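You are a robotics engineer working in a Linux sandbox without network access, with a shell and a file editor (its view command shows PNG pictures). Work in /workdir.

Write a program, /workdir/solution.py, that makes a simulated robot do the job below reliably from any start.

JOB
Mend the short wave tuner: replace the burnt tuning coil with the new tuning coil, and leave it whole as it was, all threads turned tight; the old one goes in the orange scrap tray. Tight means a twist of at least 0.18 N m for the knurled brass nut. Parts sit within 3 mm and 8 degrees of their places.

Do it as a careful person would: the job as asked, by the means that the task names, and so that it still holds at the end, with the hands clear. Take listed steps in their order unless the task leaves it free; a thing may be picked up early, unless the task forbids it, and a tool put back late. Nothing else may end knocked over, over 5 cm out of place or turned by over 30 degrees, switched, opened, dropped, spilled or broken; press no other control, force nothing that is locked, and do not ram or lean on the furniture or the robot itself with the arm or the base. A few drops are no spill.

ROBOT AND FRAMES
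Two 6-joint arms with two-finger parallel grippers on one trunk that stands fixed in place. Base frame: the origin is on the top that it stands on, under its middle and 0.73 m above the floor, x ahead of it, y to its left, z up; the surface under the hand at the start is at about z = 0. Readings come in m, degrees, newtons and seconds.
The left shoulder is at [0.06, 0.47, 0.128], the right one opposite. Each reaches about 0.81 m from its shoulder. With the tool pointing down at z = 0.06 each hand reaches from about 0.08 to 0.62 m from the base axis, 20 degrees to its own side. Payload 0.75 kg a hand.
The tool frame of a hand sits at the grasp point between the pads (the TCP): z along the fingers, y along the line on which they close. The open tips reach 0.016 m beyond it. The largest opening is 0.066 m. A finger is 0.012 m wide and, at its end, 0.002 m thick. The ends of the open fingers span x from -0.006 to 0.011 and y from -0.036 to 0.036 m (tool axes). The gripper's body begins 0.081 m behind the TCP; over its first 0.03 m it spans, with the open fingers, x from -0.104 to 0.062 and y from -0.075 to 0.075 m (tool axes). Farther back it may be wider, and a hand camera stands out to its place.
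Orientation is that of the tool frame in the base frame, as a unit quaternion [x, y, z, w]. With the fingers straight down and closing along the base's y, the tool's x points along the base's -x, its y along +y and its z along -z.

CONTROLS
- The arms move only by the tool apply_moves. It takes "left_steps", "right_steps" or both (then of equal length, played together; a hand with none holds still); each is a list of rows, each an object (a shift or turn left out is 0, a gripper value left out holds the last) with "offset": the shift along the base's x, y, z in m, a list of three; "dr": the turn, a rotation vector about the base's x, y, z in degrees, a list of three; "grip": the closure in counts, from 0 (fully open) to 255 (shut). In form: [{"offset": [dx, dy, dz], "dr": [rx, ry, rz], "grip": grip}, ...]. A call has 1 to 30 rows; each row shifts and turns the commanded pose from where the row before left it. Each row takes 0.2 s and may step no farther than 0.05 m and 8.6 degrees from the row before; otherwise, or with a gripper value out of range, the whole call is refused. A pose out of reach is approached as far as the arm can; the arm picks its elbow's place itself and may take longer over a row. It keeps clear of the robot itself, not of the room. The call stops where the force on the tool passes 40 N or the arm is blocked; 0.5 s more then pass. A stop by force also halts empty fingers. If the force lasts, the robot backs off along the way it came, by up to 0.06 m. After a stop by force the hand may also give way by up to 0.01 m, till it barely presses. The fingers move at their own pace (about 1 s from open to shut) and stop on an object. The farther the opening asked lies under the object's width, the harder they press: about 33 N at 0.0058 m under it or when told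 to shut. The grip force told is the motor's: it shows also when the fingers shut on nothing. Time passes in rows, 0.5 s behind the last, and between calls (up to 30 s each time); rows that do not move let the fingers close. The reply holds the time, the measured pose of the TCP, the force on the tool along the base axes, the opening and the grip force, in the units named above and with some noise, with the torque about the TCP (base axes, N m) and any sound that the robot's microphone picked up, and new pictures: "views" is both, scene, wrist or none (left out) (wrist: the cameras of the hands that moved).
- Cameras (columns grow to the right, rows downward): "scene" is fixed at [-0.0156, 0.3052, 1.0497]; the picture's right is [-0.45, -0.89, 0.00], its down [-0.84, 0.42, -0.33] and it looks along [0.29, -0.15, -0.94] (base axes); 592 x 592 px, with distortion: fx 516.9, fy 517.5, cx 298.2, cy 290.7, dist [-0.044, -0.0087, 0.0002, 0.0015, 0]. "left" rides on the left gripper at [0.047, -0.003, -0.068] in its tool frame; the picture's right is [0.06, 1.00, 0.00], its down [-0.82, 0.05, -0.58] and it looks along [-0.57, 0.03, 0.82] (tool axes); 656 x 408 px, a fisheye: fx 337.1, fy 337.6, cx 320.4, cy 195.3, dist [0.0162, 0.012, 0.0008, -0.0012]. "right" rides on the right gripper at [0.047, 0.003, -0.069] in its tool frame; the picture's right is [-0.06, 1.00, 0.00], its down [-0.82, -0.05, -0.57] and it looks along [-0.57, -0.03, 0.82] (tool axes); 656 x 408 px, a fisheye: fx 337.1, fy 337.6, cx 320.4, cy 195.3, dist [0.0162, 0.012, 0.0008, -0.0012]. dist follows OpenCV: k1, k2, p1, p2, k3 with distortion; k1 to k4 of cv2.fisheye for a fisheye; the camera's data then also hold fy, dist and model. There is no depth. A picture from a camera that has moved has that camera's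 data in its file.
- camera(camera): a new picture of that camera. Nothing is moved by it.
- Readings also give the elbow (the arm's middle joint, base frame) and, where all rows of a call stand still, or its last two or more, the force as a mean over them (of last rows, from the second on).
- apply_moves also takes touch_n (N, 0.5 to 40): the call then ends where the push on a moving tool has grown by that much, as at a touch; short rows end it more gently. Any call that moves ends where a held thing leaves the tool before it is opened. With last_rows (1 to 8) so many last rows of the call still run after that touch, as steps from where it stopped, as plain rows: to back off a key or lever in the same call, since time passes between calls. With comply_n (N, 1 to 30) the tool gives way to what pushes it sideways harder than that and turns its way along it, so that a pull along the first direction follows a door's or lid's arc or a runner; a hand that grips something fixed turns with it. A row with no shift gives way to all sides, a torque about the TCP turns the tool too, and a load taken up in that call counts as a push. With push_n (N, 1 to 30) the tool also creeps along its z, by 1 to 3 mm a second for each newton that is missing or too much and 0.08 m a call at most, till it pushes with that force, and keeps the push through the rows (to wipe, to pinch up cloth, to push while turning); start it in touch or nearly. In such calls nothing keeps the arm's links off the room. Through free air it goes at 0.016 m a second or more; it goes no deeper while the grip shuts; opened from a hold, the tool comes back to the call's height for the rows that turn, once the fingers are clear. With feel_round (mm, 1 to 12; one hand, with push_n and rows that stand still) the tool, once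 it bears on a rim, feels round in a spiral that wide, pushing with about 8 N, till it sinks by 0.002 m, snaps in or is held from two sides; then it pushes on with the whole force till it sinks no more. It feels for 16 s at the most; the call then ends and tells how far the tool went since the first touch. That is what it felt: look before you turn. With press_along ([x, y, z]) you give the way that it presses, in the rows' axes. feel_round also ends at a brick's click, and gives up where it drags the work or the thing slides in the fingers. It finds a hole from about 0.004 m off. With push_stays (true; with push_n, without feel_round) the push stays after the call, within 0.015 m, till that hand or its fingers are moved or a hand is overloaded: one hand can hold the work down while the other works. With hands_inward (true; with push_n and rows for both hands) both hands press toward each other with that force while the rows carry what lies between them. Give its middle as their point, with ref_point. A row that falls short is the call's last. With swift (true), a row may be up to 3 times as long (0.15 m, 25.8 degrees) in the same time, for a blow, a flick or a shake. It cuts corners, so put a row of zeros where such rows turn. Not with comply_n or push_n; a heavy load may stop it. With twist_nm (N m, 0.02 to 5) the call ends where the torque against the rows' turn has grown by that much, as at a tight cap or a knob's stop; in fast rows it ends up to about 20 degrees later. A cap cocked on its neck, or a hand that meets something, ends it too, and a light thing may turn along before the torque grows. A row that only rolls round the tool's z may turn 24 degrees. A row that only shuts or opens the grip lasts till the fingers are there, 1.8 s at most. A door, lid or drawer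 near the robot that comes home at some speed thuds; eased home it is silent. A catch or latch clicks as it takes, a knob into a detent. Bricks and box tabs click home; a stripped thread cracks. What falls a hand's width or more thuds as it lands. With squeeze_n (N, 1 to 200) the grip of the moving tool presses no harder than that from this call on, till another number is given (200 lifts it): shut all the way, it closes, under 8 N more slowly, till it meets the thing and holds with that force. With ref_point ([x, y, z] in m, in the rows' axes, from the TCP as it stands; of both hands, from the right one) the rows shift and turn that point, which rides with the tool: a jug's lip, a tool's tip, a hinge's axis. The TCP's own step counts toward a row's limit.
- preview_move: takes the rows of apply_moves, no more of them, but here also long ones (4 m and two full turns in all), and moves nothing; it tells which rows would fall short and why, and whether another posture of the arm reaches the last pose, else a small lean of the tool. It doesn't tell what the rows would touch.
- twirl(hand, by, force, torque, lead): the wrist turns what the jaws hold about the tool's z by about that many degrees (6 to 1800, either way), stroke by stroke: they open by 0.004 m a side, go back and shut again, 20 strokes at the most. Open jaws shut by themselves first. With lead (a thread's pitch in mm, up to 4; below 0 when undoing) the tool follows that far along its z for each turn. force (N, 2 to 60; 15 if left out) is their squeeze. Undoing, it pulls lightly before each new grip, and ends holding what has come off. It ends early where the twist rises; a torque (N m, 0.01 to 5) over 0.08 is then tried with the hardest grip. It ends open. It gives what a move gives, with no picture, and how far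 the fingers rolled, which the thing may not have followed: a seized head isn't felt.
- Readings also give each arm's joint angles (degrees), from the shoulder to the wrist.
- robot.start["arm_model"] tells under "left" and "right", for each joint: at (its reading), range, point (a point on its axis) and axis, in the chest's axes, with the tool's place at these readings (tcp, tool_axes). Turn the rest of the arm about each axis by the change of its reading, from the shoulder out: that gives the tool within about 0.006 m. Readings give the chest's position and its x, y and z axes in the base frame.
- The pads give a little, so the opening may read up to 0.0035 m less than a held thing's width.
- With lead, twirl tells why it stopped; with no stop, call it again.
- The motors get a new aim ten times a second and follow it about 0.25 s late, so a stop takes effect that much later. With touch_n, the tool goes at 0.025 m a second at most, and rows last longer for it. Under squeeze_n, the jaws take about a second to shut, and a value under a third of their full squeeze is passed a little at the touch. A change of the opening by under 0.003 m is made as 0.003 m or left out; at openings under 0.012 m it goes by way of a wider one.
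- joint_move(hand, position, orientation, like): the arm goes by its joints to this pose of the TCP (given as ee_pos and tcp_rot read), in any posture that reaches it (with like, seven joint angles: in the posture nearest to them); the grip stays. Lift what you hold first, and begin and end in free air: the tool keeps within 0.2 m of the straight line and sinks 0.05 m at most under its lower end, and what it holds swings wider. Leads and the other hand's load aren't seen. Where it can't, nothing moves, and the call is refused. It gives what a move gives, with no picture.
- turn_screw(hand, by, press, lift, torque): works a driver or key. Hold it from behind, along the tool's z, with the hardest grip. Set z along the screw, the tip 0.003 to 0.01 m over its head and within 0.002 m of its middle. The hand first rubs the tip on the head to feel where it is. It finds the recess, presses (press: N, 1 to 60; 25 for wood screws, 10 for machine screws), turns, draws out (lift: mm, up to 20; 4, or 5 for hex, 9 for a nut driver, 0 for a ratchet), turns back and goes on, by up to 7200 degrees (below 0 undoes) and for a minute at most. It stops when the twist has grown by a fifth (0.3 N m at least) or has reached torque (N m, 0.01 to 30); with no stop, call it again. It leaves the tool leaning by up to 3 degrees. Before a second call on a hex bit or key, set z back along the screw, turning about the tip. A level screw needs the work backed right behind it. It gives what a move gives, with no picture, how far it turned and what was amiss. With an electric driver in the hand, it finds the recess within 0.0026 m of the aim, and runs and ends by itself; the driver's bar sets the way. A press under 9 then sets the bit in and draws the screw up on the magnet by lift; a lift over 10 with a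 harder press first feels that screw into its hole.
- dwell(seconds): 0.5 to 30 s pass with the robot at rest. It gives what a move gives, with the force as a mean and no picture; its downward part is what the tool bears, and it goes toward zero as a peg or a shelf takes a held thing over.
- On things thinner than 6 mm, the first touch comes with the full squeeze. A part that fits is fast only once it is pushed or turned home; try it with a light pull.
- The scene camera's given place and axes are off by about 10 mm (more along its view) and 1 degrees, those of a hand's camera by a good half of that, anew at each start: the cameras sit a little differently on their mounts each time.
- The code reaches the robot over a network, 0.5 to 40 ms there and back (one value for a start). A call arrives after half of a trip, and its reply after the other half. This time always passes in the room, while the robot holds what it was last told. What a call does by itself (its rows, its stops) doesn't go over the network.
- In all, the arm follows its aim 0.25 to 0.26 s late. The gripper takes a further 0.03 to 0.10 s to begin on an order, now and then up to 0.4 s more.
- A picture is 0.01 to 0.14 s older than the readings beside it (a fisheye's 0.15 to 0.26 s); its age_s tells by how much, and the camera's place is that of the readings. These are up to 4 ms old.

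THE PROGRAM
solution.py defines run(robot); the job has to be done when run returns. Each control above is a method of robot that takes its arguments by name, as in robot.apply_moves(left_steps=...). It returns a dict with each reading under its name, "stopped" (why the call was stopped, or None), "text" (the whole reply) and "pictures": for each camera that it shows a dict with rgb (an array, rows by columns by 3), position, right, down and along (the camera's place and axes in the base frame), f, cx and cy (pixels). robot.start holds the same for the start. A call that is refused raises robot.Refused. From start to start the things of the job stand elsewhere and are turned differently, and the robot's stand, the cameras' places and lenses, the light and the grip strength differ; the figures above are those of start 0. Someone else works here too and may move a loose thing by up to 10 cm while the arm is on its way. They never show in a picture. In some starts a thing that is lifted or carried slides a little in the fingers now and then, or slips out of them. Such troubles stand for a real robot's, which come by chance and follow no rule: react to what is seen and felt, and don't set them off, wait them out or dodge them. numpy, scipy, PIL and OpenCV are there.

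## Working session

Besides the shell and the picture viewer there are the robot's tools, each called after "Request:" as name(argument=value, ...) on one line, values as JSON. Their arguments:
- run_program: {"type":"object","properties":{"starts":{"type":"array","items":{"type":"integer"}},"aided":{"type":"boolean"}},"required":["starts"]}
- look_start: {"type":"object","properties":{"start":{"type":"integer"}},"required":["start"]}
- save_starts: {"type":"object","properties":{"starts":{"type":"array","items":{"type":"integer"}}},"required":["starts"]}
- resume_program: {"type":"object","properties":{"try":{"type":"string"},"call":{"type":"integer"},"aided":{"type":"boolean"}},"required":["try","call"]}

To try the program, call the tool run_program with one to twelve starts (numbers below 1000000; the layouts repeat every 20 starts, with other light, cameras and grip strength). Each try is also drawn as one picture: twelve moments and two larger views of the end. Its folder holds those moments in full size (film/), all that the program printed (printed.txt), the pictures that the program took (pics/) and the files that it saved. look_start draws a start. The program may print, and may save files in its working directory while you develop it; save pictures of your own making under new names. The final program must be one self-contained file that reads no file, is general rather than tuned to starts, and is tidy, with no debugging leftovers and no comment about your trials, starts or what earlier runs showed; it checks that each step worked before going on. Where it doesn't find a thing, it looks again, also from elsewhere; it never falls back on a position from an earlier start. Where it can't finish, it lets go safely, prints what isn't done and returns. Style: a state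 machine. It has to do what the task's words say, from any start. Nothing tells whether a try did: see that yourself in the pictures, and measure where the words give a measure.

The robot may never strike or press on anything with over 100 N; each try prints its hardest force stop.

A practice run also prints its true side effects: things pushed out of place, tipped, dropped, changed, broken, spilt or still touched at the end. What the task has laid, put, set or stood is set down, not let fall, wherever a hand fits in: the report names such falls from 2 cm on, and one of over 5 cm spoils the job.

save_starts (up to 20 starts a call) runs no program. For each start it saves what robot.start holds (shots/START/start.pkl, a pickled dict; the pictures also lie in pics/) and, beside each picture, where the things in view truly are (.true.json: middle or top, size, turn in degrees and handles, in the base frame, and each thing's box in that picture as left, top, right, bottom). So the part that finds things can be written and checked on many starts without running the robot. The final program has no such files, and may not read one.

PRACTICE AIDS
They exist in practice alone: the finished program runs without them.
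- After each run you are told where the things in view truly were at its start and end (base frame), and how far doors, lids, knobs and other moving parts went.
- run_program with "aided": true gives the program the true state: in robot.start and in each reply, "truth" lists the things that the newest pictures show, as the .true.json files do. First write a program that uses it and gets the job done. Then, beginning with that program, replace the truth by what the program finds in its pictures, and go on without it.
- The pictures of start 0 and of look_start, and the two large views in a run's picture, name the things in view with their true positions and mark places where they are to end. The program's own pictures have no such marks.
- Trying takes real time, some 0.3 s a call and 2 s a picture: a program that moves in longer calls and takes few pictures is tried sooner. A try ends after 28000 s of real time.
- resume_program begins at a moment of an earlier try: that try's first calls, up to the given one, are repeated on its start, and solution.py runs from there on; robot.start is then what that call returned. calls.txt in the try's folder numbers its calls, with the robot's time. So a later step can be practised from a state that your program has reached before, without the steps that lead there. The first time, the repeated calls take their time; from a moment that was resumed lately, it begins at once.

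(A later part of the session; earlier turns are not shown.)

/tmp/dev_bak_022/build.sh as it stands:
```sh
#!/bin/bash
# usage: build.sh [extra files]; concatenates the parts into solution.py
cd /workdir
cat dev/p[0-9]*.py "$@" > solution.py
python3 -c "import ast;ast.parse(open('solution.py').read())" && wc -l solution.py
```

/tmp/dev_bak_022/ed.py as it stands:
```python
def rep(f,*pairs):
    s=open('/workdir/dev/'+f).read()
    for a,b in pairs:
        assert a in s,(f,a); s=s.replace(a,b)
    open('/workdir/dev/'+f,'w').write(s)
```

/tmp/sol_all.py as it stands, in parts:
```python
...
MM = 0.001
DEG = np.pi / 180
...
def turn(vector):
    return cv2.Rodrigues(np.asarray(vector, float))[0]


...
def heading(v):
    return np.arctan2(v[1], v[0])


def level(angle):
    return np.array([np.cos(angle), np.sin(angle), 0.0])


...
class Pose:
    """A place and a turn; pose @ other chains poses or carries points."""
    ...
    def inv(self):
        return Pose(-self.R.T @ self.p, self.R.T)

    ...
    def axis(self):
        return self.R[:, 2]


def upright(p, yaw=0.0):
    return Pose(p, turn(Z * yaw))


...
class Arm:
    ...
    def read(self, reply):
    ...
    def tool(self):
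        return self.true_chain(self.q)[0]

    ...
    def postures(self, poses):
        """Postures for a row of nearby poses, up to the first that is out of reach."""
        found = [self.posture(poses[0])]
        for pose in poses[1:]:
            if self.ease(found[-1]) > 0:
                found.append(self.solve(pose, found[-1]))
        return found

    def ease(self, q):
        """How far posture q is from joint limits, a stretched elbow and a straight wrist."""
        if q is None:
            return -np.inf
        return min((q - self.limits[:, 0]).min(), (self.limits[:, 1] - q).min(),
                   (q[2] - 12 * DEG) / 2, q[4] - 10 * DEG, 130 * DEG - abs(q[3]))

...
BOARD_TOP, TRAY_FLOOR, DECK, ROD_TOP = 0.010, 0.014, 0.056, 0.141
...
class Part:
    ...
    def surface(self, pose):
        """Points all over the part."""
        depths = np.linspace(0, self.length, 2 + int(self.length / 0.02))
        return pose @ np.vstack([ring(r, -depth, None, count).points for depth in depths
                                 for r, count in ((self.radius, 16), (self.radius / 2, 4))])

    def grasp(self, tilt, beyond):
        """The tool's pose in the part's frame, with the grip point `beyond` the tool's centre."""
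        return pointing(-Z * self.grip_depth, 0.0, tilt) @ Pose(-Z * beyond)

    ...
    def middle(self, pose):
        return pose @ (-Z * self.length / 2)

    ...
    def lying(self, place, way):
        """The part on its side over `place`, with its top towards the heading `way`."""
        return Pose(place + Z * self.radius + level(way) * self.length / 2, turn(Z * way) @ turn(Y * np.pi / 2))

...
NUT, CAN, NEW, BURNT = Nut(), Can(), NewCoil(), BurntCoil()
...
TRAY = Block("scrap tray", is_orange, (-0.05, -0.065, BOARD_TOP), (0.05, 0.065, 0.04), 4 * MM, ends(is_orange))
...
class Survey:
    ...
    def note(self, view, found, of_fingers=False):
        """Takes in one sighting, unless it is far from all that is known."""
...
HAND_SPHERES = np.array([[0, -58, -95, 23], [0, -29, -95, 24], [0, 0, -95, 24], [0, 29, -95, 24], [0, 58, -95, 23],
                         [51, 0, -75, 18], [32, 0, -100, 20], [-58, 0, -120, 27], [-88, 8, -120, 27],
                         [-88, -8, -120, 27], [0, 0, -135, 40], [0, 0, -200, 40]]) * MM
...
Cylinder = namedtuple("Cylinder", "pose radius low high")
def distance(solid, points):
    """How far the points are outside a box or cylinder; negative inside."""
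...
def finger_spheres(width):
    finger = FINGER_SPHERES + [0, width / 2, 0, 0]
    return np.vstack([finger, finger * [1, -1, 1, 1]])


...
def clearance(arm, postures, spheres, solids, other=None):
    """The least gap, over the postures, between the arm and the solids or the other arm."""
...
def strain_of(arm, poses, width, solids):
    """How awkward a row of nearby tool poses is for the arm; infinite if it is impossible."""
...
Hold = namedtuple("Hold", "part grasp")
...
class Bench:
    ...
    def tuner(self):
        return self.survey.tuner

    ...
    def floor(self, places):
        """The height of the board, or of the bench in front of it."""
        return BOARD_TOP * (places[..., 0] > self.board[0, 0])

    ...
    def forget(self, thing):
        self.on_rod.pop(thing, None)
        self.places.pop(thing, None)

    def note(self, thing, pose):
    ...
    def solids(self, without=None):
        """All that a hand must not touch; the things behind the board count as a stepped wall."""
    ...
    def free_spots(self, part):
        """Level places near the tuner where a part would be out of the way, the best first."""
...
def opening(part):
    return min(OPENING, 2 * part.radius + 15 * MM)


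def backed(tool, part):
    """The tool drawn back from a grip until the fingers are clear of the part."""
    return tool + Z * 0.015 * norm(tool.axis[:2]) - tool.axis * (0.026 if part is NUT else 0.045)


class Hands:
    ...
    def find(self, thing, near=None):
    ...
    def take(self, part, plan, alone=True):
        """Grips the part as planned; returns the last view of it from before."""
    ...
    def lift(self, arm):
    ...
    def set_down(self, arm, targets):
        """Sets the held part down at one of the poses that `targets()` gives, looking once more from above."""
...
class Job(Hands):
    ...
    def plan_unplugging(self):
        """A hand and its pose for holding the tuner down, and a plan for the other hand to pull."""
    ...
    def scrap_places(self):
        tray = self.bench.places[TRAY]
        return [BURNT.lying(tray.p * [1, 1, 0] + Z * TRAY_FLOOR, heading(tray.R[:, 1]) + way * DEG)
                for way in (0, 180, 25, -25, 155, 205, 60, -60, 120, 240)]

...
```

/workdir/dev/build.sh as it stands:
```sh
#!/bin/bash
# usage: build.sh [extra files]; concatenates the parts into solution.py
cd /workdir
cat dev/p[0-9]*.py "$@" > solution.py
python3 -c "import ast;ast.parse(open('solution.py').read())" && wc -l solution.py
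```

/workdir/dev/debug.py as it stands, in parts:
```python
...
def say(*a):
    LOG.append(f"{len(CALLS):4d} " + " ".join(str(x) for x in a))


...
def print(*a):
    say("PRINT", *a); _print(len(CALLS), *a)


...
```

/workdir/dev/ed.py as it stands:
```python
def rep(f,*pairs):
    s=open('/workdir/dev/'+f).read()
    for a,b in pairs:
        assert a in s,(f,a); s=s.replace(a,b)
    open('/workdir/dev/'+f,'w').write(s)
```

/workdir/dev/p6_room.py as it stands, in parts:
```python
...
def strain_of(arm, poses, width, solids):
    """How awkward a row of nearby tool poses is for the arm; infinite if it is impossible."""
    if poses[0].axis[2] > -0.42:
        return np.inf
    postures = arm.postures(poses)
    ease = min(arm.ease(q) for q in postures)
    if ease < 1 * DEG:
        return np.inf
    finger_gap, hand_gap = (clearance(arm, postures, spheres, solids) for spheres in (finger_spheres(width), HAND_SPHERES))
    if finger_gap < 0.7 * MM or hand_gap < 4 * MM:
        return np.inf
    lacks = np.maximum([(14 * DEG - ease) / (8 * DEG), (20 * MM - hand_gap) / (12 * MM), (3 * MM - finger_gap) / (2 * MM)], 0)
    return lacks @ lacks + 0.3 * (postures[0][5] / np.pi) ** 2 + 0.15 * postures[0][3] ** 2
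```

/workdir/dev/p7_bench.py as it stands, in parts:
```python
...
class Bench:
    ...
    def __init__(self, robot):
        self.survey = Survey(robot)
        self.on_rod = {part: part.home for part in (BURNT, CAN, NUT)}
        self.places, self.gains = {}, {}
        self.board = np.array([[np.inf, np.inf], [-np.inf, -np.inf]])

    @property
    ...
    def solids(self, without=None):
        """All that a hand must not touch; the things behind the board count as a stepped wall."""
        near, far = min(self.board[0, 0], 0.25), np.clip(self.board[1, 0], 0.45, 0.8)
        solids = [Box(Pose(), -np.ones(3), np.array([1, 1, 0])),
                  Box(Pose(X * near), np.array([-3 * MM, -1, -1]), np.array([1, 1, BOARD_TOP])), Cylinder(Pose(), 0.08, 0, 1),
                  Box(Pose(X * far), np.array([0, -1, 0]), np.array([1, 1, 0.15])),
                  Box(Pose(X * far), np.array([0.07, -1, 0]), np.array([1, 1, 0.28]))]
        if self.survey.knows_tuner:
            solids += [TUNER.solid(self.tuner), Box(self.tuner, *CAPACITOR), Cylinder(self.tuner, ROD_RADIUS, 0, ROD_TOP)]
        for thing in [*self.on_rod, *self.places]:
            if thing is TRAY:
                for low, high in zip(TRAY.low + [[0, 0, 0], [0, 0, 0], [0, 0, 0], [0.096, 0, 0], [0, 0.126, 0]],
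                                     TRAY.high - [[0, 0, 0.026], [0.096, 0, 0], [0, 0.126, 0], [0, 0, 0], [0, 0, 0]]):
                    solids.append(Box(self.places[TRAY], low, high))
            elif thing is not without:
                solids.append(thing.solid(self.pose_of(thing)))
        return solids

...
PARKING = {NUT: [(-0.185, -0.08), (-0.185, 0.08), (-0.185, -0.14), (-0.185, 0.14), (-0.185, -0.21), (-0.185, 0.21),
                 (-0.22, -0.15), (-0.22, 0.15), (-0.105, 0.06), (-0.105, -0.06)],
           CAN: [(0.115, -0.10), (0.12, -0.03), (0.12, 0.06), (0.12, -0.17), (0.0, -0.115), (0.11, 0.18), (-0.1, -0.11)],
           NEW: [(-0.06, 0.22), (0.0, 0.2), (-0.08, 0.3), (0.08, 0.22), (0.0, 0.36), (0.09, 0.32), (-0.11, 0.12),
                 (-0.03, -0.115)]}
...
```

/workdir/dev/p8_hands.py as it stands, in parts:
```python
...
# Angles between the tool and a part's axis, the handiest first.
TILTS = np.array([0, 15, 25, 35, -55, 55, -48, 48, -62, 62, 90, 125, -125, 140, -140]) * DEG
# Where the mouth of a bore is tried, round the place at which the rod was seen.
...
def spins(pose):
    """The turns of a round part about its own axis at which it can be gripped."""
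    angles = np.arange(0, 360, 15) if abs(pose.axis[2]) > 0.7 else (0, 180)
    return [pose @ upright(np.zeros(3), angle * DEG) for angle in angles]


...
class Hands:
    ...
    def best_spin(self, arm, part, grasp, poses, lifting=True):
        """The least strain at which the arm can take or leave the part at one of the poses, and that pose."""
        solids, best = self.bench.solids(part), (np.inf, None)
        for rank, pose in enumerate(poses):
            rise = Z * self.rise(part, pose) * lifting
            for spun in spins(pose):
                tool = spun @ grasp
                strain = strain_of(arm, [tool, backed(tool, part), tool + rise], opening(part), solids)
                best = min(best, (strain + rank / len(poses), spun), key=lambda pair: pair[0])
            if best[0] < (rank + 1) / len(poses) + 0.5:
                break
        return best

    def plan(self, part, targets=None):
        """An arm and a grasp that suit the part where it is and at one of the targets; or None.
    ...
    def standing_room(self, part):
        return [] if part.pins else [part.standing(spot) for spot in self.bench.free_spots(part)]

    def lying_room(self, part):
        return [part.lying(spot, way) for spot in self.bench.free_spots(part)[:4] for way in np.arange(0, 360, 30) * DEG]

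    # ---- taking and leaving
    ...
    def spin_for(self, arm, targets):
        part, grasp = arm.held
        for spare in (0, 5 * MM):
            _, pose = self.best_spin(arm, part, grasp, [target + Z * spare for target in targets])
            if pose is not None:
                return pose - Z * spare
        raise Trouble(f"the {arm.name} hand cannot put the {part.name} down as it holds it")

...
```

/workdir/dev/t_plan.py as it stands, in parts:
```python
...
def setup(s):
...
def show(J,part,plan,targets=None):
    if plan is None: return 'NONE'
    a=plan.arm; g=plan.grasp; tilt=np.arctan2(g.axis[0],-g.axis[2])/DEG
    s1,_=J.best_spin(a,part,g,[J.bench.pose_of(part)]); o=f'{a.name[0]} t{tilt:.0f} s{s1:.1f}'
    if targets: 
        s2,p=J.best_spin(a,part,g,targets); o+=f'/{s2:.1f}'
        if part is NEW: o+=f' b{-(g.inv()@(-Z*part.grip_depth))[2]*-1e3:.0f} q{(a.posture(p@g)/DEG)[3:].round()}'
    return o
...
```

```bash
cd /workdir/dev; cat > t_b.py <<'EOF'
from t_plan import *
def why(J,arm,part,pose,tilt,spin=(0,180)):
    b=J.bench; g=part.grasp(tilt*DEG,part.beyonds[0]); out=[]
    for a in spin:
        t=pose@upright(np.zeros(3),a*DEG)@g
        if t.axis[2]>-0.42: continue
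        P=[t,backed(t,part),t+Z*0.045]; qs=arm.postures(P); e=min(arm.ease(q) for q in qs)
        if e<0: out.append(f'{a}:reach {e/DEG:.0f}'); continue
        S=b.solids(part); fg=[clearance(arm,qs,finger_spheres(opening(part)),[s]) for s in S]; hg=[clearance(arm,qs,HAND_SPHERES,[s]) for s in S]
        out.append(f'{a}:e{e/DEG:.0f} f{min(fg)*1e3:.1f}({np.argmin(fg)}) h{min(hg)*1e3:.0f}({np.argmin(hg)})')
    return out
J=setup(0); b=J.bench; b.board[:]=[[b.tuner.p[0]-.143,b.tuner.p[1]-.4],[.53,b.tuner.p[1]+.48]]
b.forget(NUT); b.forget(BURNT); b.on_rod[NEW]=.118; b.places.pop(NEW,None); b.forget(CAN)
for part,spot,w in ((CAN,np.array([.46,.113,.01]),0),(CAN,np.array([.228,.028,.01]),0),(NUT,np.array([.228,.058,.01]),0),(NUT,np.array([.438,.053,.01]),0),(NUT,np.array([.438,.053,.01]),90)):
    pose=part.lying(spot,w*DEG); print(part.name,spot,w)
    for tilt in (90,-90,70,-70,110,-110,55,-55,125,-125):
        print('  ',tilt,why(J,J.robot.left,part,pose,tilt))
EOF
python3 t_b.py; grep -B12 -A12 "left the tool" ../runs/019_start16/log.txt ../runs/022_start4/log.txt -h | grep -v view | cut -c1-125 | grep -v "settle\|tray\|stand" | head -40
```

```text
can [0.46 0.11 0.01] 0
   90 ['0:e19 f16.0(1) h-14(3)']
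   -90 ['180:e19 f16.0(1) h-15(3)']
   70 ['0:reach -inf']
   -70 ['180:reach -inf']
   110 ['0:e31 f14.4(1) h11(3)']
   -110 ['180:e31 f16.8(1) h8(6)']
   55 ['0:reach -inf']
   -55 ['180:reach -inf']
   125 ['0:e33 f13.9(1) h-0(5)']
   -125 ['180:e33 f17.9(1) h-12(6)']
can [0.23 0.03 0.01] 0
   90 ['0:e33 f16.0(1) h2(7)']
   -90 ['180:e33 f16.0(1) h18(8)']
   70 ['0:e27 f8.1(5) h-6(8)']
   -70 ['180:e27 f6.4(5) h-0(8)']
   110 ['0:e37 f14.4(1) h40(2)']
   -110 ['180:e37 f16.8(1) h-3(2)']
   55 ['0:e21 f-1.7(5) h-10(7)']
   -55 ['180:e21 f-3.4(5) h-10(7)']
   125 ['0:e40 f5.3(2) h-17(2)']
   -125 ['180:e40 f5.3(2) h-31(2)']
nut [0.23 0.06 0.01] 0
   90 ['0:e39 f7.6(1) h-4(7)']
   -90 ['180:e39 f7.6(1) h24(8)']
   70 ['0:e34 f7.8(5) h-23(8)']
   -70 ['180:e34 f4.9(5) h-11(8)']
   110 ['0:e42 f5.7(1) h39(2)']
   -110 ['180:e42 f8.1(1) h-2(2)']
   55 ['0:e30 f-6.5(5) h-29(8)']
   -55 ['180:e30 f-9.5(5) h-31(8)']
   125 ['0:e45 f4.5(1) h-10(2)']
   -125 ['180:e45 f8.5(1) h-24(2)']
nut [0.44 0.05 0.01] 0
   90 ['0:e15 f7.6(1) h-22(3)']
   -90 ['180:e15 f7.6(1) h-10(7)']
   70 ['0:reach -inf']
   -70 ['180:reach -inf']
   110 ['0:e27 f-0.6(5) h-19(8)']
   -110 ['180:e27 f1.8(5) h-27(7)']
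   55 ['0:reach -inf']
   -55 ['180:reach -inf']
   125 ['0:e34 f-12.8(5) h-28(8)']
   -125 ['180:e34 f-11.0(5) h-26(7)']
nut [0.44 0.05 0.01] 90
   90 ['0:e16 f2.1(5) h5(8)']
   -90 ['180:e16 f2.1(5) h5(8)']
   70 ['0:e29 f-1.3(5) h11(3)']
   -70 ['180:e29 f-2.3(5) h11(3)']
   110 ['0:reach -inf']
   -110 ['180:reach -inf']
   55 ['0:e35 f-9.8(5) h3(6)']
   -55 ['180:e35 f-11.0(5) h3(6)']
   125 ['0:reach -inf']
   -125 ['180:reach -inf']
 281   see new coil 68/0.44 [379.2 259.3  27.1]  err [ 6.2 -1.7  0.7] tilt 89/90
 282 !! ['head pan, tilt: [5.8, 49.5]']
 283 !! ['head pan, tilt: [5.8, 49.5]']
 284 !! ['head pan, tilt: [5.8, 49.5]']
 285 !! ['head pan, tilt: [5.8, 49.5]']
 285 gripped l w 31.5 up 2.1 tw -0.04 load [ 29.  202.5  26.6]
 286 !! ['head pan, tilt: [5.8, 49.5]']
 287 !! ['head pan, tilt: [5.8, 49.5]']
 288 !! ['head pan, tilt: [5.8, 49.5]']
 289 !! ['head pan, tilt: [5.8, 49.5]']
 289   feel 6.0 True 4 l w 31.5 up -0.2 tw 0.02 load [ 30.9 201.6  34.9]
 290 !! ['head pan, tilt: [5.8, 49.5]', 'stopped in row 6 (left hand): the held thing left the tool; the commanded pose is no
 290 PRINT Trouble in putting the new coil on the rod: the left hand did not get where it had to go
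 290 STATE recover
 291 !! ['head pan, tilt: [5.8, 49.5]']
 292 !! ['head pan, tilt: [5.8, 49.5]']
 293 !! ['head pan, tilt: [5.8, 49.5]']
 294 !! ['head pan, tilt: [5.8, 49.5]']
 295   see nut 46/0.81 [245.3  57.9  23.7]  err [ 3.4 -2.7  0.2] tilt 3/0
 295   see can 74/0.56 [470.7 114.   82.2]  err [ 6.  -4.1  0.2] tilt 0/0
 295   see new coil 109/0.79 [396.2 250.8  26.4]  err [ 5.2 -1.9  0.2] tilt 90/90
 295 STATE lay_on_new_coil
--
 142   see nut 60/0.83 [246.6  64.4  23. ]  err [ 5.6  1.4 -0.5] tilt 0/0
 142 STATE take_off_can
 145   see can 80/0.62 [350.2  62.9 127.4] rod err [ 5.   2.9 -0.6] tilt 0/0
 145 plan can ('left', 0, array([53.4, 29.8, 68.5,  4.5, 82.3, -4. ]))
 148   see can 78/0.62 [350.6  62.8 128.3] rod err [5.3 2.7 0.3] tilt 0/0
 151 gripped l w 52.8 up 1.9 tw -0.02 load [ -0.1   0.6 128.3]
 159   feel 7.0 True 8 l w 52.8 up -0.1 tw -0.02 load [ -0.1  -0.2 138.9]
 160 !! ['stopped in row 8 (left hand): the held thing left the tool; the commanded pose is now the measured one']
 160 PRINT Trouble in taking off the can: the left hand did not get where it had to go
 160 STATE recover
 165   see can 79/0.62 [350.1  63.4 128.2] rod err [5.  3.5 0.2] tilt 0/0
 165 STATE take_off_can
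 167   reset aim [-0.5 -0.7 -0.2  0.3 -0.2 -0.2]
 169   see can 79/0.61 [350.6  63.3 127.3] rod err [ 5.5  3.3 -0.7] tilt 0/0
 169 plan can ('left', 0, array([53.3, 29.8, 68.5,  4.6, 82.4, -4.3]))
```

```bash
cd /workdir/dev; python3 - <<'EOF'
from ed import rep
rep('p8_hands.py',
('''[0, 15, 25, 35, -55, 55, -48, 48, -62, 62, 90, 125, -125, 140, -140]''','''[0, 15, 25, 35, -55, 55, -48, 48, -62, 62, 90, -90, 72, -72, 108, -108, 125, -125, 140, -140]'''),
('''        return [part.lying(spot, way) for spot in self.bench.free_spots(part)[:4] for way in np.arange(0, 360, 30) * DEG]
''','''        """Lying poses at the free places; best are those with the top towards a shoulder, whence it is easily stood up."""
        return [part.lying(spot, heading(min((arm.shoulder - spot for arm in self.robot.arms), key=norm)) + way * DEG)
                for way in (0, 30, -30, 60, -60, 90, -90, 135, -135, 180) for spot in self.bench.free_spots(part)[:4]]
'''))
EOF
cat > t_chain.py <<'EOF'
from t_plan import *
import zlib
def chain(J,part,pose):
    b=J.bench; T=[b.tuner+Z*part.loose]; o=[]
    for k in range(4):
        b.places[part]=pose; p=J.plan(part,T)
        tl=lambda p: f'{p.arm.name[0]}{np.arctan2(p.grasp.axis[0],-p.grasp.axis[2])/DEG:.0f}'
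        if p: return True,o+['rod '+tl(p)]
        p=J.plan(part,J.standing_room(part)) or J.plan(part,J.lying_room(part))
        if not p: return False,o+['NONE']
        del b.places[part]
        st=J.best_spin(p.arm,part,p.grasp,[x+Z*5*MM for x in J.standing_room(part)])[1]
        p.arm.held=Hold(part,p.grasp); pose=J.spin_for(p.arm,J.standing_room(part) if st else J.lying_room(part)); p.arm.held=None
        o.append(f"{'stand' if st else 'lie'} {tl(p)} h{heading(pose.axis)/DEG:.0f}")
    return False,o
def free(b,part,pose):
    pts=part.surface(pose); return min(distance(s,pts).min() for s in b.solids(part)[:])>-0.5*MM
which=sys.argv[1]; n=int(sys.argv[2])
for s in [int(x) for x in sys.argv[3:]]:
    rng=np.random.default_rng(s); J=setup(s); b=J.bench; t0=time.time()
    b.board[:]=[[b.tuner.p[0]-.143,b.tuner.p[1]-.4],[.53,b.tuner.p[1]+.48]]
    p=J.plan(NUT); b.note(NUT,J.best_spin(p.arm,NUT,p.grasp,J.standing_room(NUT))[1])
    p=J.plan(CAN,J.standing_room(CAN)); b.note(CAN,J.best_spin(p.arm,CAN,p.grasp,J.standing_room(CAN))[1])
    b.forget(BURNT); part={'nut':NUT,'can':CAN,'new':NEW}[which]
    if part is not NEW: b.forget(NEW); b.on_rod[NEW]=.118
    if part is NUT: b.forget(CAN); b.on_rod[CAN]=.128
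    if part not in b.places: continue
    home=part.middle(b.places[part]); h0=heading(b.places[part].axis); good=0; k=0
    while k<n:
        spot=home*[1,1,0]+level(rng.uniform(0,7))*(rng.uniform(.04,.1) if part is NEW else rng.uniform(0,.06)); spot[2]=b.floor(spot); u=rng.uniform()
        pose=Pose(spot,turn(Y*np.pi)) if u<{NUT:.6,CAN:.15,NEW:0}[part] else part.lying(spot,h0+rng.uniform(-.8,.8) if part is NEW else rng.uniform(0,7))
        if not free(b,part,pose): continue
        k+=1; ok,o=chain(J,part,pose); good+=ok
        if not ok or len(o)>2: print('   ',s,(spot*1e3).round(),'inv' if pose.axis[2]<-.7 else round(heading(pose.axis)/DEG),o)
    print(s,which,(home*1e3).round(),f'{good}/{n}',f't{time.time()-t0:.0f}',flush=True)
EOF
(timeout 570 python3 t_chain.py nut 12 0 7 2 5 > /tmp/r1.txt 2>&1 & timeout 570 python3 t_chain.py can 12 0 7 2 5 > /tmp/r2.txt 2>&1; wait); cat /tmp/r1.txt /tmp/r2.txt
```

```text
0 nut [155. 140.   7.] 12/12 t11
7 nut [160. 154.   7.] 12/12 t12
    2 [ 183. -117.    0.] 43 ['NONE']
2 nut [ 155. -122.    7.] 11/12 t10
5 nut [ 157. -175.    7.] 12/12 t13
    0 [456.  98.  10.] inv ['NONE']
    0 [472.  83.  10.] -33 ['lie l108 h48', 'lie l108 h48', 'lie l108 h48', 'lie l108 h48']
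    0 [447. 135.  10.] inv ['NONE']
    0 [486. 144.  10.] -113 ['NONE']
    0 [453.  72.  10.] 54 ['lie l108 h48', 'lie l108 h48', 'lie l108 h48', 'lie l108 h48']
    0 [474. 112.  10.] 34 ['lie l108 h48', 'lie l108 h48', 'lie l108 h48', 'lie l108 h48']
    0 [470. 104.  10.] inv ['NONE']
    0 [449. 117.  10.] inv ['NONE']
    0 [449.  99.  10.] 80 ['NONE']
0 can [460. 113.  46.] 3/12 t9
    7 [434. -40.  10.] inv ['NONE']
    7 [460. -85.  10.] -82 ['NONE']
    7 [464. -64.  10.] inv ['lie r-140 h-1', 'lie r125 h-52', 'lie r125 h-52', 'lie r125 h-52']
    7 [468. -90.  10.] -7 ['lie r125 h-52', 'lie r125 h-52', 'lie r125 h-52', 'lie r125 h-52']
    7 [486. -66.  10.] -11 ['lie r125 h-52', 'lie r125 h-52', 'lie r125 h-52', 'lie r125 h-52']
    7 [431. -65.  10.] inv ['lie r140 h-52', 'lie r125 h-52', 'lie r125 h-52', 'lie r125 h-52']
7 can [460. -86.  46.] 6/12 t9
    2 [ 450. -130.   10.] 37 ['lie r108 h-51', 'lie r108 h-51', 'lie r108 h-51', 'lie r108 h-51']
    2 [ 433. -186.   10.] 22 ['lie r108 h-51', 'lie r108 h-51', 'lie r108 h-51', 'lie r108 h-51']
    2 [ 491. -128.   10.] 75 ['NONE']
    2 [ 432. -127.   10.] -49 ['lie r108 h-51', 'lie r108 h-51', 'lie r108 h-51', 'lie r108 h-51']
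    2 [ 459. -143.   10.] -5 ['lie r125 h-58', 'lie r125 h-58', 'lie r125 h-58', 'lie r125 h-58']
    2 [ 458. -168.   10.] 87 ['NONE']
2 can [ 455. -148.   46.] 6/12 t6
    5 [ 478. -184.   10.] 18 ['lie r125 h-63', 'lie r140 h-63', 'lie r140 h-63', 'lie r140 h-63']
    5 [ 429. -181.   10.] 24 ['lie r108 h-49', 'lie r108 h-49', 'lie r108 h-49', 'lie r108 h-49']
    5 [ 445. -204.   10.] 26 ['lie r108 h-49', 'lie r108 h-49', 'lie r108 h-49', 'lie r108 h-49']
    5 [ 459. -245.   10.] -1 ['lie r-125 h-18', 'lie r-125 h-18', 'lie r-125 h-18', 'lie r-125 h-18']
    5 [ 458. -193.   10.] 0 ['lie r-125 h-18', 'lie r-125 h-18', 'lie r-125 h-18', 'lie r-125 h-18']
    5 [ 472. -204.   10.] inv ['lie r140 h-63', 'lie r140 h-63', 'lie r140 h-63', 'lie r140 h-63']
    5 [ 461. -219.   10.] 94 ['NONE']
    5 [ 457. -192.   10.] 34 ['lie r108 h-49', 'lie r108 h-49', 'lie r108 h-49', 'lie r108 h-49']
    5 [ 489. -184.   10.] -63 ['NONE']
5 can [ 457. -193.   46.] 3/12 t15
```

```bash
cd /workdir/dev; python3 - <<'EOF'
from ed import rep
rep('p7_bench.py',
('''np.array([1, 1, BOARD_TOP])), Cylinder(Pose(), 0.08, 0, 1),
''','''np.array([1, 1, BOARD_TOP])), *self.robot_posts,
'''),
('''        self.places, self.gains = {}, {}
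''','''        self.places, self.gains = {}, {}
        self.robot_posts = [Cylinder(Pose(), 0.08, 0, 1)] + [Cylinder(Pose(arm.shoulder), 0.08, -1, 0.03) for arm in robot.arms]
'''))
s=open('t_chain.py').read()
s=s.replace("which=sys.argv[1]","import os\nif os.environ.get('P'): PARKING[CAN]=eval(os.environ['P'])\nwhich=sys.argv[1]")
open('t_chain.py','w').write(s)
EOF
(P="[(-.2,-.18),(-.2,.18),(-.2,-.24),(-.2,.24),(-.2,-.12),(-.2,.12)]" timeout 570 python3 t_chain.py can 12 0 7 2 5 > /tmp/r1.txt 2>&1 & P="[(-.105,-.14),(-.105,.19),(-.2,-.18),(-.2,.18),(-.2,-.24),(-.2,.24)]" timeout 570 python3 t_chain.py can 12 0 7 2 5 > /tmp/r2.txt 2>&1; wait); cat /tmp/r1.txt /tmp/r2.txt
```

```text
0 can [143. 240.  36.] 12/12 t8
7 can [ 145. -166.   36.] 12/12 t6
2 can [ 138. -222.   36.] 12/12 t1
5 can [ 142. -275.   36.] 12/12 t2
0 can [143. 240.  36.] 12/12 t8
7 can [ 240. -126.   46.] 12/12 t5
2 can [ 138. -222.   36.] 12/12 t1
    5 [ 252. -246.   10.] inv ['lie r-125 h-113', 'lie r-90 h-127', 'rod r-62']
5 can [ 237. -235.   46.] 12/12 t3
```

```bash
cd /workdir/dev; python3 - <<'EOF'
from ed import rep
rep('p7_bench.py',
('''           CAN: [(0.115, -0.10), (0.12, -0.03), (0.12, 0.06), (0.12, -0.17), (0.0, -0.115), (0.11, 0.18), (-0.1, -0.11)],
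''','''           CAN: [(-0.1, -0.125), (-0.1, 0.19), (-0.105, -0.09), (-0.105, 0.16), (-0.105, -0.19), (0.115, -0.10), (0.12, 0.06)],
'''))
EOF
cat > t_all.py <<'EOF'
from t_plan import *
for s in [int(x) for x in sys.argv[1:]]:
    J=setup(s); b=J.bench; t0=time.time(); o=f'{s} y{b.tuner.p[1]:.2f} '
    b.board[:]=[[b.tuner.p[0]-.143,b.tuner.p[1]-.4],[.53,b.tuner.p[1]+.48]]
    p=J.plan(NUT); o+='nut '+show(J,NUT,p,J.standing_room(NUT)); b.note(NUT,J.best_spin(p.arm,NUT,p.grasp,J.standing_room(NUT))[1])
    p=J.plan(CAN,J.standing_room(CAN)); o+=' | can '+show(J,CAN,p,J.standing_room(CAN)); b.note(CAN,J.best_spin(p.arm,CAN,p.grasp,J.standing_room(CAN))[1])
    o+=f' {(b.tuner.inv()@b.places[CAN].p)[:2]}'
    h,pose,p=J.plan_unplugging(); o+=f' | pull {show(J,BURNT,p)} hold s{strain_of(h,[pose+Z*5*MM,backed(pose,BURNT)],0,b.solids()):.1f}'
    b.on_rod[BURNT]=.126
    if TRAY in b.places: p=J.plan(BURNT,J.scrap_places()); o+=' | scrap '+show(J,BURNT,p,J.scrap_places())
    b.forget(BURNT)
    if NEW in b.places:
        T=[b.tuner+Z*NEW.loose]; p=J.plan(NEW,T); o+=f' | new h{heading(b.places[NEW].axis)/DEG:.0f} '+show(J,NEW,p,T).split(' q')[0]
        if p is None: p=J.plan(NEW,J.lying_room(NEW)); o+=' relay '+show(J,NEW,p,J.lying_room(NEW)).split(' q')[0]
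    b.forget(NEW); b.on_rod[NEW]=.126; o+=' | plug '+show(J,NEW,J.plan(NEW)); b.on_rod[NEW]=.118
    T=[b.tuner+Z*CAN.loose]; o+=' | can '+show(J,CAN,J.plan(CAN,T),T)
    print(o,f't{time.time()-t0:.0f}',flush=True)
EOF
(timeout 570 python3 t_all.py $(seq 0 19) > /tmp/r1.txt 2>&1 & timeout 570 python3 t_chain.py can 12 0 1 4 7 2 5 > /tmp/r2.txt 2>&1; wait); cat /tmp/r1.txt /tmp/r2.txt
```

```text
0 y0.06 nut l t0 s0.0/0.0 | can l t0 s0.0/0.2 [-0.1  -0.12] | pull l t20 s0.0 hold s0.2 | scrap l t-55 s0.2/0.1 | new h83 l t-55 s0.2/0.2 b7 | plug l t0 s0.0 | can l t0 s0.2/0.0 t3
1 y0.06 nut l t0 s0.0/0.0 | can l t0 s0.0/0.4 [-0.1  -0.13] | pull l t20 s0.0 hold s0.2 | scrap r t-55 s0.2/0.2 | new h127 l t-55 s0.3/0.2 b7 | plug l t0 s0.0 | can l t0 s0.4/0.0 t3
2 y-0.05 nut r t0 s0.0/0.0 | can r t0 s0.0/0.0 [-0.1  -0.13] | pull l t20 s0.0 hold s0.2 | scrap r t-55 s0.2/0.2 | new h-105 r t-55 s0.0/0.2 b7 | plug r t0 s0.0 | can r t0 s0.0/0.0 t3
3 y-0.04 nut r t0 s0.0/0.0 | can r t0 s0.1/0.0 [-0.1  -0.13] | pull l t20 s0.0 hold s0.2 | scrap r t-55 s0.2/0.2 | new h29 l t-55 s0.2/0.2 b7 | plug r t0 s0.0 | can r t0 s0.0/0.1 t3
4 y0.06 nut l t0 s0.0/0.0 | can l t0 s0.0/0.1 [-0.1  -0.13] | pull l t20 s0.0 hold s0.2 | scrap r t-55 s0.2/0.2 | new h-121 l t-55 s0.2/0.2 b7 | plug l t0 s0.0 | can l t0 s0.1/0.0 t3
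5 y-0.09 nut r t0 s0.0/0.0 | can r t0 s0.0/0.0 [-0.1  -0.12] | pull l t28 s0.0 hold s0.2 | scrap r t-55 s0.1/0.2 | new h90 l t-55 s0.2/0.3 b7 | plug r t0 s0.0 | can r t0 s0.0/0.0 t3
6 y-0.04 nut r t0 s0.0/0.0 | can r t0 s0.0/0.0 [-0.1  -0.12] | pull l t20 s0.0 hold s0.2 | scrap r t-55 s0.2/0.3 | new h96 l t55 s0.2/0.3 b14 | plug r t0 s0.0 | can r t0 s0.0/0.0 t3
7 y0.01 nut l t0 s0.0/0.1 | can r t15 s0.0/0.0 [-0.1  -0.12] | pull l t20 s0.0 hold s0.2 | scrap r t-55 s0.2/0.2 | new h-168 l t-55 s0.3/0.2 b7 | plug l t0 s1.1 | can r t15 s0.0/0.0 t3
8 y0.05 nut l t0 s0.0/0.0 | can l t0 s0.0/0.2 [-0.1  -0.09] | pull l t20 s0.0 hold s0.2 | scrap r t-55 s0.2/0.2 | new h-132 l t62 s1.0/0.3 b14 | plug l t0 s0.0 | can l t0 s0.0/0.0 t3
9 y-0.04 nut r t0 s0.0/0.0 | can r t0 s0.1/0.0 [-0.1  -0.12] | pull l t20 s0.0 hold s0.2 | scrap r t-55 s0.2/0.2 | new h-85 l t-62 s0.5/0.4 b7 | plug r t0 s0.0 | can r t0 s0.0/0.1 t3
10 y-0.05 nut r t0 s0.0/0.0 | can r t0 s0.0/0.0 [-0.1  -0.12] | pull l t20 s0.0 hold s0.2 | scrap r t-55 s0.2/0.2 | new h-81 NONE relay l t-90 s0.2/0.0 b14 | plug r t0 s0.0 | can r t0 s0.0/0.0 t3
11 y-0.04 nut r t0 s0.0/0.0 | can r t0 s0.0/0.0 [-0.1  -0.12] | pull l t20 s0.0 hold s0.2 | scrap r t-55 s0.2/0.2 | new h-58 l t-62 s0.4/0.4 b11 | plug r t0 s0.0 | can r t0 s0.0/0.0 t3
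12 y0.01 nut l t0 s0.0/0.0 | can r t15 s0.0/0.0 [-0.1  -0.12] | pull l t20 s0.0 hold s0.2 | scrap r t-55 s0.2/0.2 | new h-94 NONE relay l t-90 s0.1/0.0 b14 | plug l t0 s0.7 | can r t15 s0.0/0.0 t4
13 y-0.04 nut r t0 s0.0/0.0 | can r t0 s0.0/0.0 [-0.1  -0.12] | pull l t20 s0.0 hold s0.2 | scrap r t-55 s0.2/0.2 | new h82 l t-55 s0.2/0.3 b7 | plug r t0 s0.0 | can r t0 s0.0/0.0 t3
14 y0.06 nut l t0 s0.0/0.0 | can l t0 s0.0/0.2 [-0.1  -0.12] | pull l t20 s0.0 hold s0.2 | scrap r t-55 s0.2/0.2 | new h98 l t-55 s0.3/0.2 b7 | plug l t0 s0.0 | can l t0 s0.2/0.0 t3
15 y-0.10 nut r t0 s0.0/0.0 | can r t0 s0.0/0.0 [-0.1  -0.13] | pull l t28 s0.2 hold s0.2 | scrap r t-55 s0.1/0.2 | new h-23 l t-62 s0.5/0.3 b7 | plug r t0 s0.0 | can r t0 s0.0/0.0 t3
16 y0.06 nut l t0 s0.0/0.0 | can l t0 s0.0/0.1 [-0.1  -0.13] | pull l t20 s0.0 hold s0.2 | scrap r t-55 s0.2/0.2 | new h-89 NONE relay l t90 s0.0/0.3 b7 | plug l t0 s0.0 | can l t0 s0.1/0.0 t3
17 y-0.09 nut r t0 s0.0/0.0 | can r t0 s0.0/0.0 [-0.1  -0.13] | pull l t28 s0.0 hold s0.2 | scrap r t-55 s0.1/0.2 | new h-18 l t55 s0.0/0.2 b7 | plug r t0 s0.0 | can r t0 s0.0/0.0 t3
18 y0.06 nut l t0 s0.0/0.0 | can l t0 s0.0/0.5 [-0.1  -0.13] | pull l t20 s0.0 hold s0.2 | scrap r t-55 s0.2/0.2 | new h120 l t-62 s1.3/0.2 b7 | plug l t0 s0.0 | can l t0 s0.5/0.0 t3
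19 y-0.09 nut r t0 s0.0/0.0 | can r t0 s0.0/0.0 [-0.1  -0.12] | pull l t28 s0.0 hold s0.2 | scrap r t-55 s0.1/0.2 | new h-87 l t-55 s0.2/0.3 b7 | plug r t0 s0.0 | can r t0 s0.0/0.0 t2
    0 [284. -61.  10.] -117 ['NONE']
    0 [292. -70.  10.] -131 ['NONE']
0 can [236. -67.  46.] 10/12 t6
1 can [249. -66.  46.] 12/12 t6
    4 [ 262. -120.   10.] 54 ['NONE']
4 can [250. -65.  46.] 11/12 t2
7 can [ 245. -111.   46.] 12/12 t6
2 can [ 239. -169.   46.] 12/12 t1
5 can [ 242. -220.   46.] 12/12 t3
```

```bash
cd /workdir/dev; (timeout 570 python3 t_chain.py new 8 $(seq 0 9) > /tmp/r1.txt 2>&1 & timeout 570 python3 t_chain.py new 8 $(seq 10 19) > /tmp/r2.txt 2>&1; wait); cat /tmp/r1.txt /tmp/r2.txt | cut -c1-130
```

```text
0 new [281. 270.  26.] 8/8 t1
1 new [334. 418.  26.] 8/8 t2
2 new [266. 205.  26.] 8/8 t3
3 new [252. 201.  26.] 8/8 t3
4 new [269. 276.  26.] 8/8 t2
5 new [338. 275.  26.] 8/8 t2
6 new [387. 218.  26.] 8/8 t2
7 new [346. 386.  26.] 8/8 t2
8 new [299. 261.  26.] 8/8 t3
    9 [422. 123.  10.] -46 ['NONE']
    9 [489. 204.  10.] -80 ['NONE']
9 new [394. 214.  26.] 6/8 t3
10 new [292. 236.  26.] 8/8 t2
    11 [448. 364.  10.] -92 ['NONE']
    11 [478. 333.  10.] -90 ['NONE']
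11 new [400. 281.  26.] 6/8 t4
    12 [475. 284.  10.] -91 ['NONE']
    12 [479. 299.  10.] -85 ['NONE']
12 new [383. 285.  26.] 6/8 t4
13 new [365. 302.  26.] 8/8 t3
    14 [257. 148.  10.] 98 ['NONE']
14 new [272. 231.  26.] 7/8 t3
    15 [381.  59.  10.] -15 ['NONE']
    15 [308.  71.  10.] 2 ['NONE']
15 new [329. 129.  26.] 6/8 t4
    16 [474. 293.  10.] -71 ['NONE']
    16 [483. 247.  10.] -78 ['NONE']
    16 [478. 313.  10.] -87 ['NONE']
16 new [390. 266.  26.] 5/8 t5
    17 [274.  75.  10.] 19 ['NONE']
17 new [284. 146.  26.] 7/8 t4
18 new [268. 227.  26.] 8/8 t2
19 new [363. 260.  26.] 8/8 t1
```

```bash
cd /workdir/dev; python3 - <<'EOF'
from ed import rep
rep('p8_hands.py',('''else (0, 180)
''','''else (0, 180, 20, -20, 160, -160)
'''))
rep('p6_room.py',('''    return lacks @ lacks + 0.3 * (postures[0][5] / np.pi) ** 2 + 0.15 * postures[0][3] ** 2
''','''    return lacks @ lacks + 0.3 * (postures[0][5] / np.pi) ** 2 + 0.15 * postures[0][3] ** 2
'''))
rep('p8_hands.py',('''                best = min(best, (strain + rank / len(poses), spun), key=lambda pair: pair[0])
''','''                best = min(best, (strain + 4 * abs(tool.R[2, 1]) + rank / len(poses), spun), key=lambda pair: pair[0])
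'''))
EOF
(timeout 570 python3 t_chain.py new 8 9 11 12 14 > /tmp/r1.txt 2>&1 & timeout 570 python3 t_chain.py new 8 15 16 17 > /tmp/r2.txt 2>&1; wait); cat /tmp/r1.txt /tmp/r2.txt | cut -c1-130
```

```text
    9 [489. 204.  10.] -80 ['NONE']
9 new [394. 214.  26.] 7/8 t6
11 new [400. 281.  26.] 8/8 t6
12 new [383. 285.  26.] 8/8 t9
    14 [257. 148.  10.] 98 ['NONE']
14 new [272. 231.  26.] 7/8 t5
    15 [381.  59.  10.] -15 ['NONE']
15 new [329. 129.  26.] 7/8 t7
16 new [390. 266.  26.] 8/8 t11
17 new [284. 146.  26.] 8/8 t8
```

```bash
cd /workdir/dev; cat > x8.py <<'EOF'


# ======================= experiment: parts laid down wrongly =======================
_TILTS = TILTS
DONE = set()
def mischief(job, part, stages):
    global TILTS
    b = job.bench
    for stage in stages:
        job.find(part)
        TILTS = np.array([40, -40, 45, -45, 50, -50, 55, -55, 130, -130, 135, -135, 140, -140, 125, -125]) * DEG
        targets = (lambda: job.lying_room(part)) if stage == "lie" else (lambda: [Pose(s, turn(Y * np.pi)) for s in b.free_spots(part)])
        plan = job.plan(part, targets())
        TILTS = _TILTS
        say("MISCHIEF", part.name, stage)
        job.take(part, plan); job.lift(plan.arm); job.set_down(plan.arm, targets)
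        near = part.middle(b.places[part]); b.forget(part); job.find(part, near)
def hook(name, part, stages):
    orig = getattr(Job, name)
    def f(self):
        if name not in DONE:
            DONE.add(name); mischief(self, part, stages)
        return orig(self)
    f.__doc__ = orig.__doc__
    setattr(Job, name, f)
hook("put_on_can", CAN, ["lie", "invert"])
hook("lay_on_nut", NUT, ["lie", "invert"])
EOF
./build.sh dev/debug.py dev/x8.py
```

```text
2152 solution.py
```

Request:
run_program(starts=[12,15], aided=true)

```text
start 12: the program ran to its end; ended at 1003 s after 667 calls; force stops 0; side effects: none; picture: runs/023_start12/film.png
truly, at the start (base frame, m): screening can middle [0.345, 0.01, 0.092], turned -90.0 degrees; new tuning coil middle [0.38, 0.281, 0.026], turned -2.0 degrees; knurled brass nut middle [0.345, 0.01, 0.134], turned -90.0 degrees; orange scrap tray top [0.345, -0.23, 0.014], turned -90.0 degrees; tuner case middle [0.345, 0.05, 0.076], turned -90.0 degrees; tuner repair board middle [0.365, 0.05, 0.01], turned -90.0 degrees; orange scrap tray middle [0.345, -0.23, 0.025], turned -90.0 degrees; tuner leaflet middle [0.645, 0.278, 0.133], turned -90.0 degrees; blue antistatic t-shirt middle [0.635, -0.068, 0.049], its own corners (two of the hem, then the upper outer ends) [[0.543, -0.076, 0.01], [0.645, -0.048, 0.007], [0.554, -0.196, 0.017], [0.567, -0.008, 0.006]], the middle of its top edge [0.743, -0.099, 0.01], 12% lying open; washing basket middle [0.643, -0.09, 0.06], turned -90.0 degrees
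truly, at the end (base frame, m): screening can middle [0.249, 0.206, 0.037], turned 65.0 degrees; new tuning coil middle [0.345, 0.009, 0.088], turned -91.0 degrees; knurled brass nut middle [0.161, 0.157, 0.007], turned -105.0 degrees; burnt tuning coil middle [0.34, -0.224, 0.03], turned 1.0 degrees; orange scrap tray top [0.345, -0.23, 0.014], turned -90.0 degrees; orange scrap tray middle [0.345, -0.23, 0.025], turned -90.0 degrees; yellow measuring lead middle [0.462, -0.422, 0.002]; blue measuring lead middle [0.461, -0.475, 0.002]; black measuring lead middle [0.461, 0.522, 0.002]; red measuring lead middle [0.461, 0.575, 0.002]; yellow test plug middle [0.592, -0.408, 0.007], turned -90.0 degrees; yellow test plug middle [0.592, -0.436, 0.007], turned -90.0 degrees; blue test plug middle [0.592, -0.461, 0.007], turned -90.0 degrees; blue test plug middle [0.592, -0.489, 0.007], turned -90.0 degrees; black test plug middle [0.592, 0.508, 0.007], turned -90.0 degrees; tuner case middle [0.345, 0.049, 0.076], turned -90.0 degrees
67 Trouble in taking off the nut: the fingers do not get round the nut
283 Trouble in putting the new coil on the rod: the new coil is not where it was
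540 Trouble in putting the can back: the can is not where it was
547 Trouble in putting the can back: the can is not where it was
554 Trouble in putting the can back: the can is not where it was
561 Trouble in putting the can back: the can is not where it was
568 Trouble in putting the can back: the can is not where it was
575 Trouble in putting the can back: the can is not where it was
582 Trouble in putting the can back: the can is not where it was
589 Trouble in putting the can back: the can is not where it was
596 Trouble in putting the can back: the can is not where it was
603 Trouble in putting the can back: the can is not where it was
610 Trouble in putting the can back: the can is not where it was
617 Trouble in putting the can back: the can is not where it was
624 Trouble in putting the can back: the can is not where it was
631 Trouble in putting the can back: the can is not where it was
638 Trouble in putting the can back: the can is not where it was
645 Trouble in putting the can back: the can is not where it was
652 Trouble in putting the can back: the can is not where it was
659 Trouble in putting the can back: the can is not where it was
666 Trouble in putting the can back: the can is not where it was
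667 Not done: putting the can back, and the steps after it.

start 15: the program ran to its end; ended at 882 s after 576 calls; force stops 0; side effects: none; picture: runs/023_start15/film.png
truly, at the start (base frame, m): screening can middle [0.345, -0.09, 0.092], turned -90.0 degrees; new tuning coil middle [0.329, 0.136, 0.026], turned -114.0 degrees; knurled brass nut middle [0.345, -0.09, 0.134], turned -90.0 degrees; orange scrap tray top [0.345, -0.33, 0.014], turned -90.0 degrees; tuner case middle [0.345, -0.05, 0.076], turned -90.0 degrees; tuner repair board middle [0.365, -0.05, 0.01], turned -90.0 degrees; orange scrap tray middle [0.345, -0.33, 0.025], turned -90.0 degrees; tuner leaflet middle [0.645, 0.178, 0.133], turned -90.0 degrees; blue antistatic t-shirt middle [0.635, -0.168, 0.049], its own corners (two of the hem, then the upper outer ends) [[0.543, -0.176, 0.01], [0.645, -0.148, 0.007], [0.554, -0.296, 0.017], [0.567, -0.108, 0.006]], the middle of its top edge [0.743, -0.199, 0.01], 12% lying open; washing basket middle [0.643, -0.19, 0.06], turned -90.0 degrees
truly, at the end (base frame, m): screening can middle [0.449, -0.256, 0.037], turned -151.0 degrees; new tuning coil middle [0.345, -0.09, 0.088], turned -89.0 degrees; knurled brass nut middle [0.158, -0.171, 0.007], turned -94.0 degrees; burnt tuning coil middle [0.345, -0.333, 0.03], turned 0.0 degrees; orange scrap tray top [0.345, -0.33, 0.014], turned -90.0 degrees; orange scrap tray middle [0.345, -0.33, 0.025], turned -90.0 degrees; black measuring lead middle [0.461, 0.422, 0.002]; red measuring lead middle [0.461, 0.475, 0.002]; yellow measuring lead middle [0.462, -0.522, 0.002]; blue measuring lead middle [0.461, -0.575, 0.002]; black test plug middle [0.592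, 0.408, 0.007], turned -90.0 degrees; black test plug middle [0.592, 0.436, 0.007], turned -90.0 degrees; red test plug middle [0.592, 0.461, 0.007], turned -90.0 degrees; red test plug middle [0.592, 0.489, 0.007], turned -90.0 degrees; yellow test plug middle [0.592, -0.508, 0.007], turned -90.0 degrees; tuner case middle [0.345, -0.05, 0.076], turned -90.0 degrees
270 Trouble in putting the new coil on the rod: the left hand did not get where it had to go
393 Trouble in putting the can back: the can is not where it was
400 Trouble in putting the can back: the can is not where it was
444 Trouble in putting the can back: the can has left the fingers
463 Trouble in putting the can back: the can is not where it was
470 Trouble in putting the can back: the can is not where it was
477 Trouble in putting the can back: the can is not where it was
484 Trouble in putting the can back: the can is not where it was
491 Trouble in putting the can back: the can is not where it was
498 Trouble in putting the can back: the can is not where it was
505 Trouble in putting the can back: the can is not where it was
512 Trouble in putting the can back: the can is not where it was
519 Trouble in putting the can back: the can is not where it was
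526 Trouble in putting the can back: the can is not where it was
533 Trouble in putting the can back: the can is not where it was
540 Trouble in putting the can back: the can is not where it was
547 Trouble in putting the can back: the can is not where it was
554 Trouble in putting the can back: the can is not where it was
561 Trouble in putting the can back: the can is not where it was
568 Trouble in putting the can back: the can is not where it was
575 Trouble in putting the can back: the can is not where it was
576 Not done: putting the can back, and the steps after it.
```

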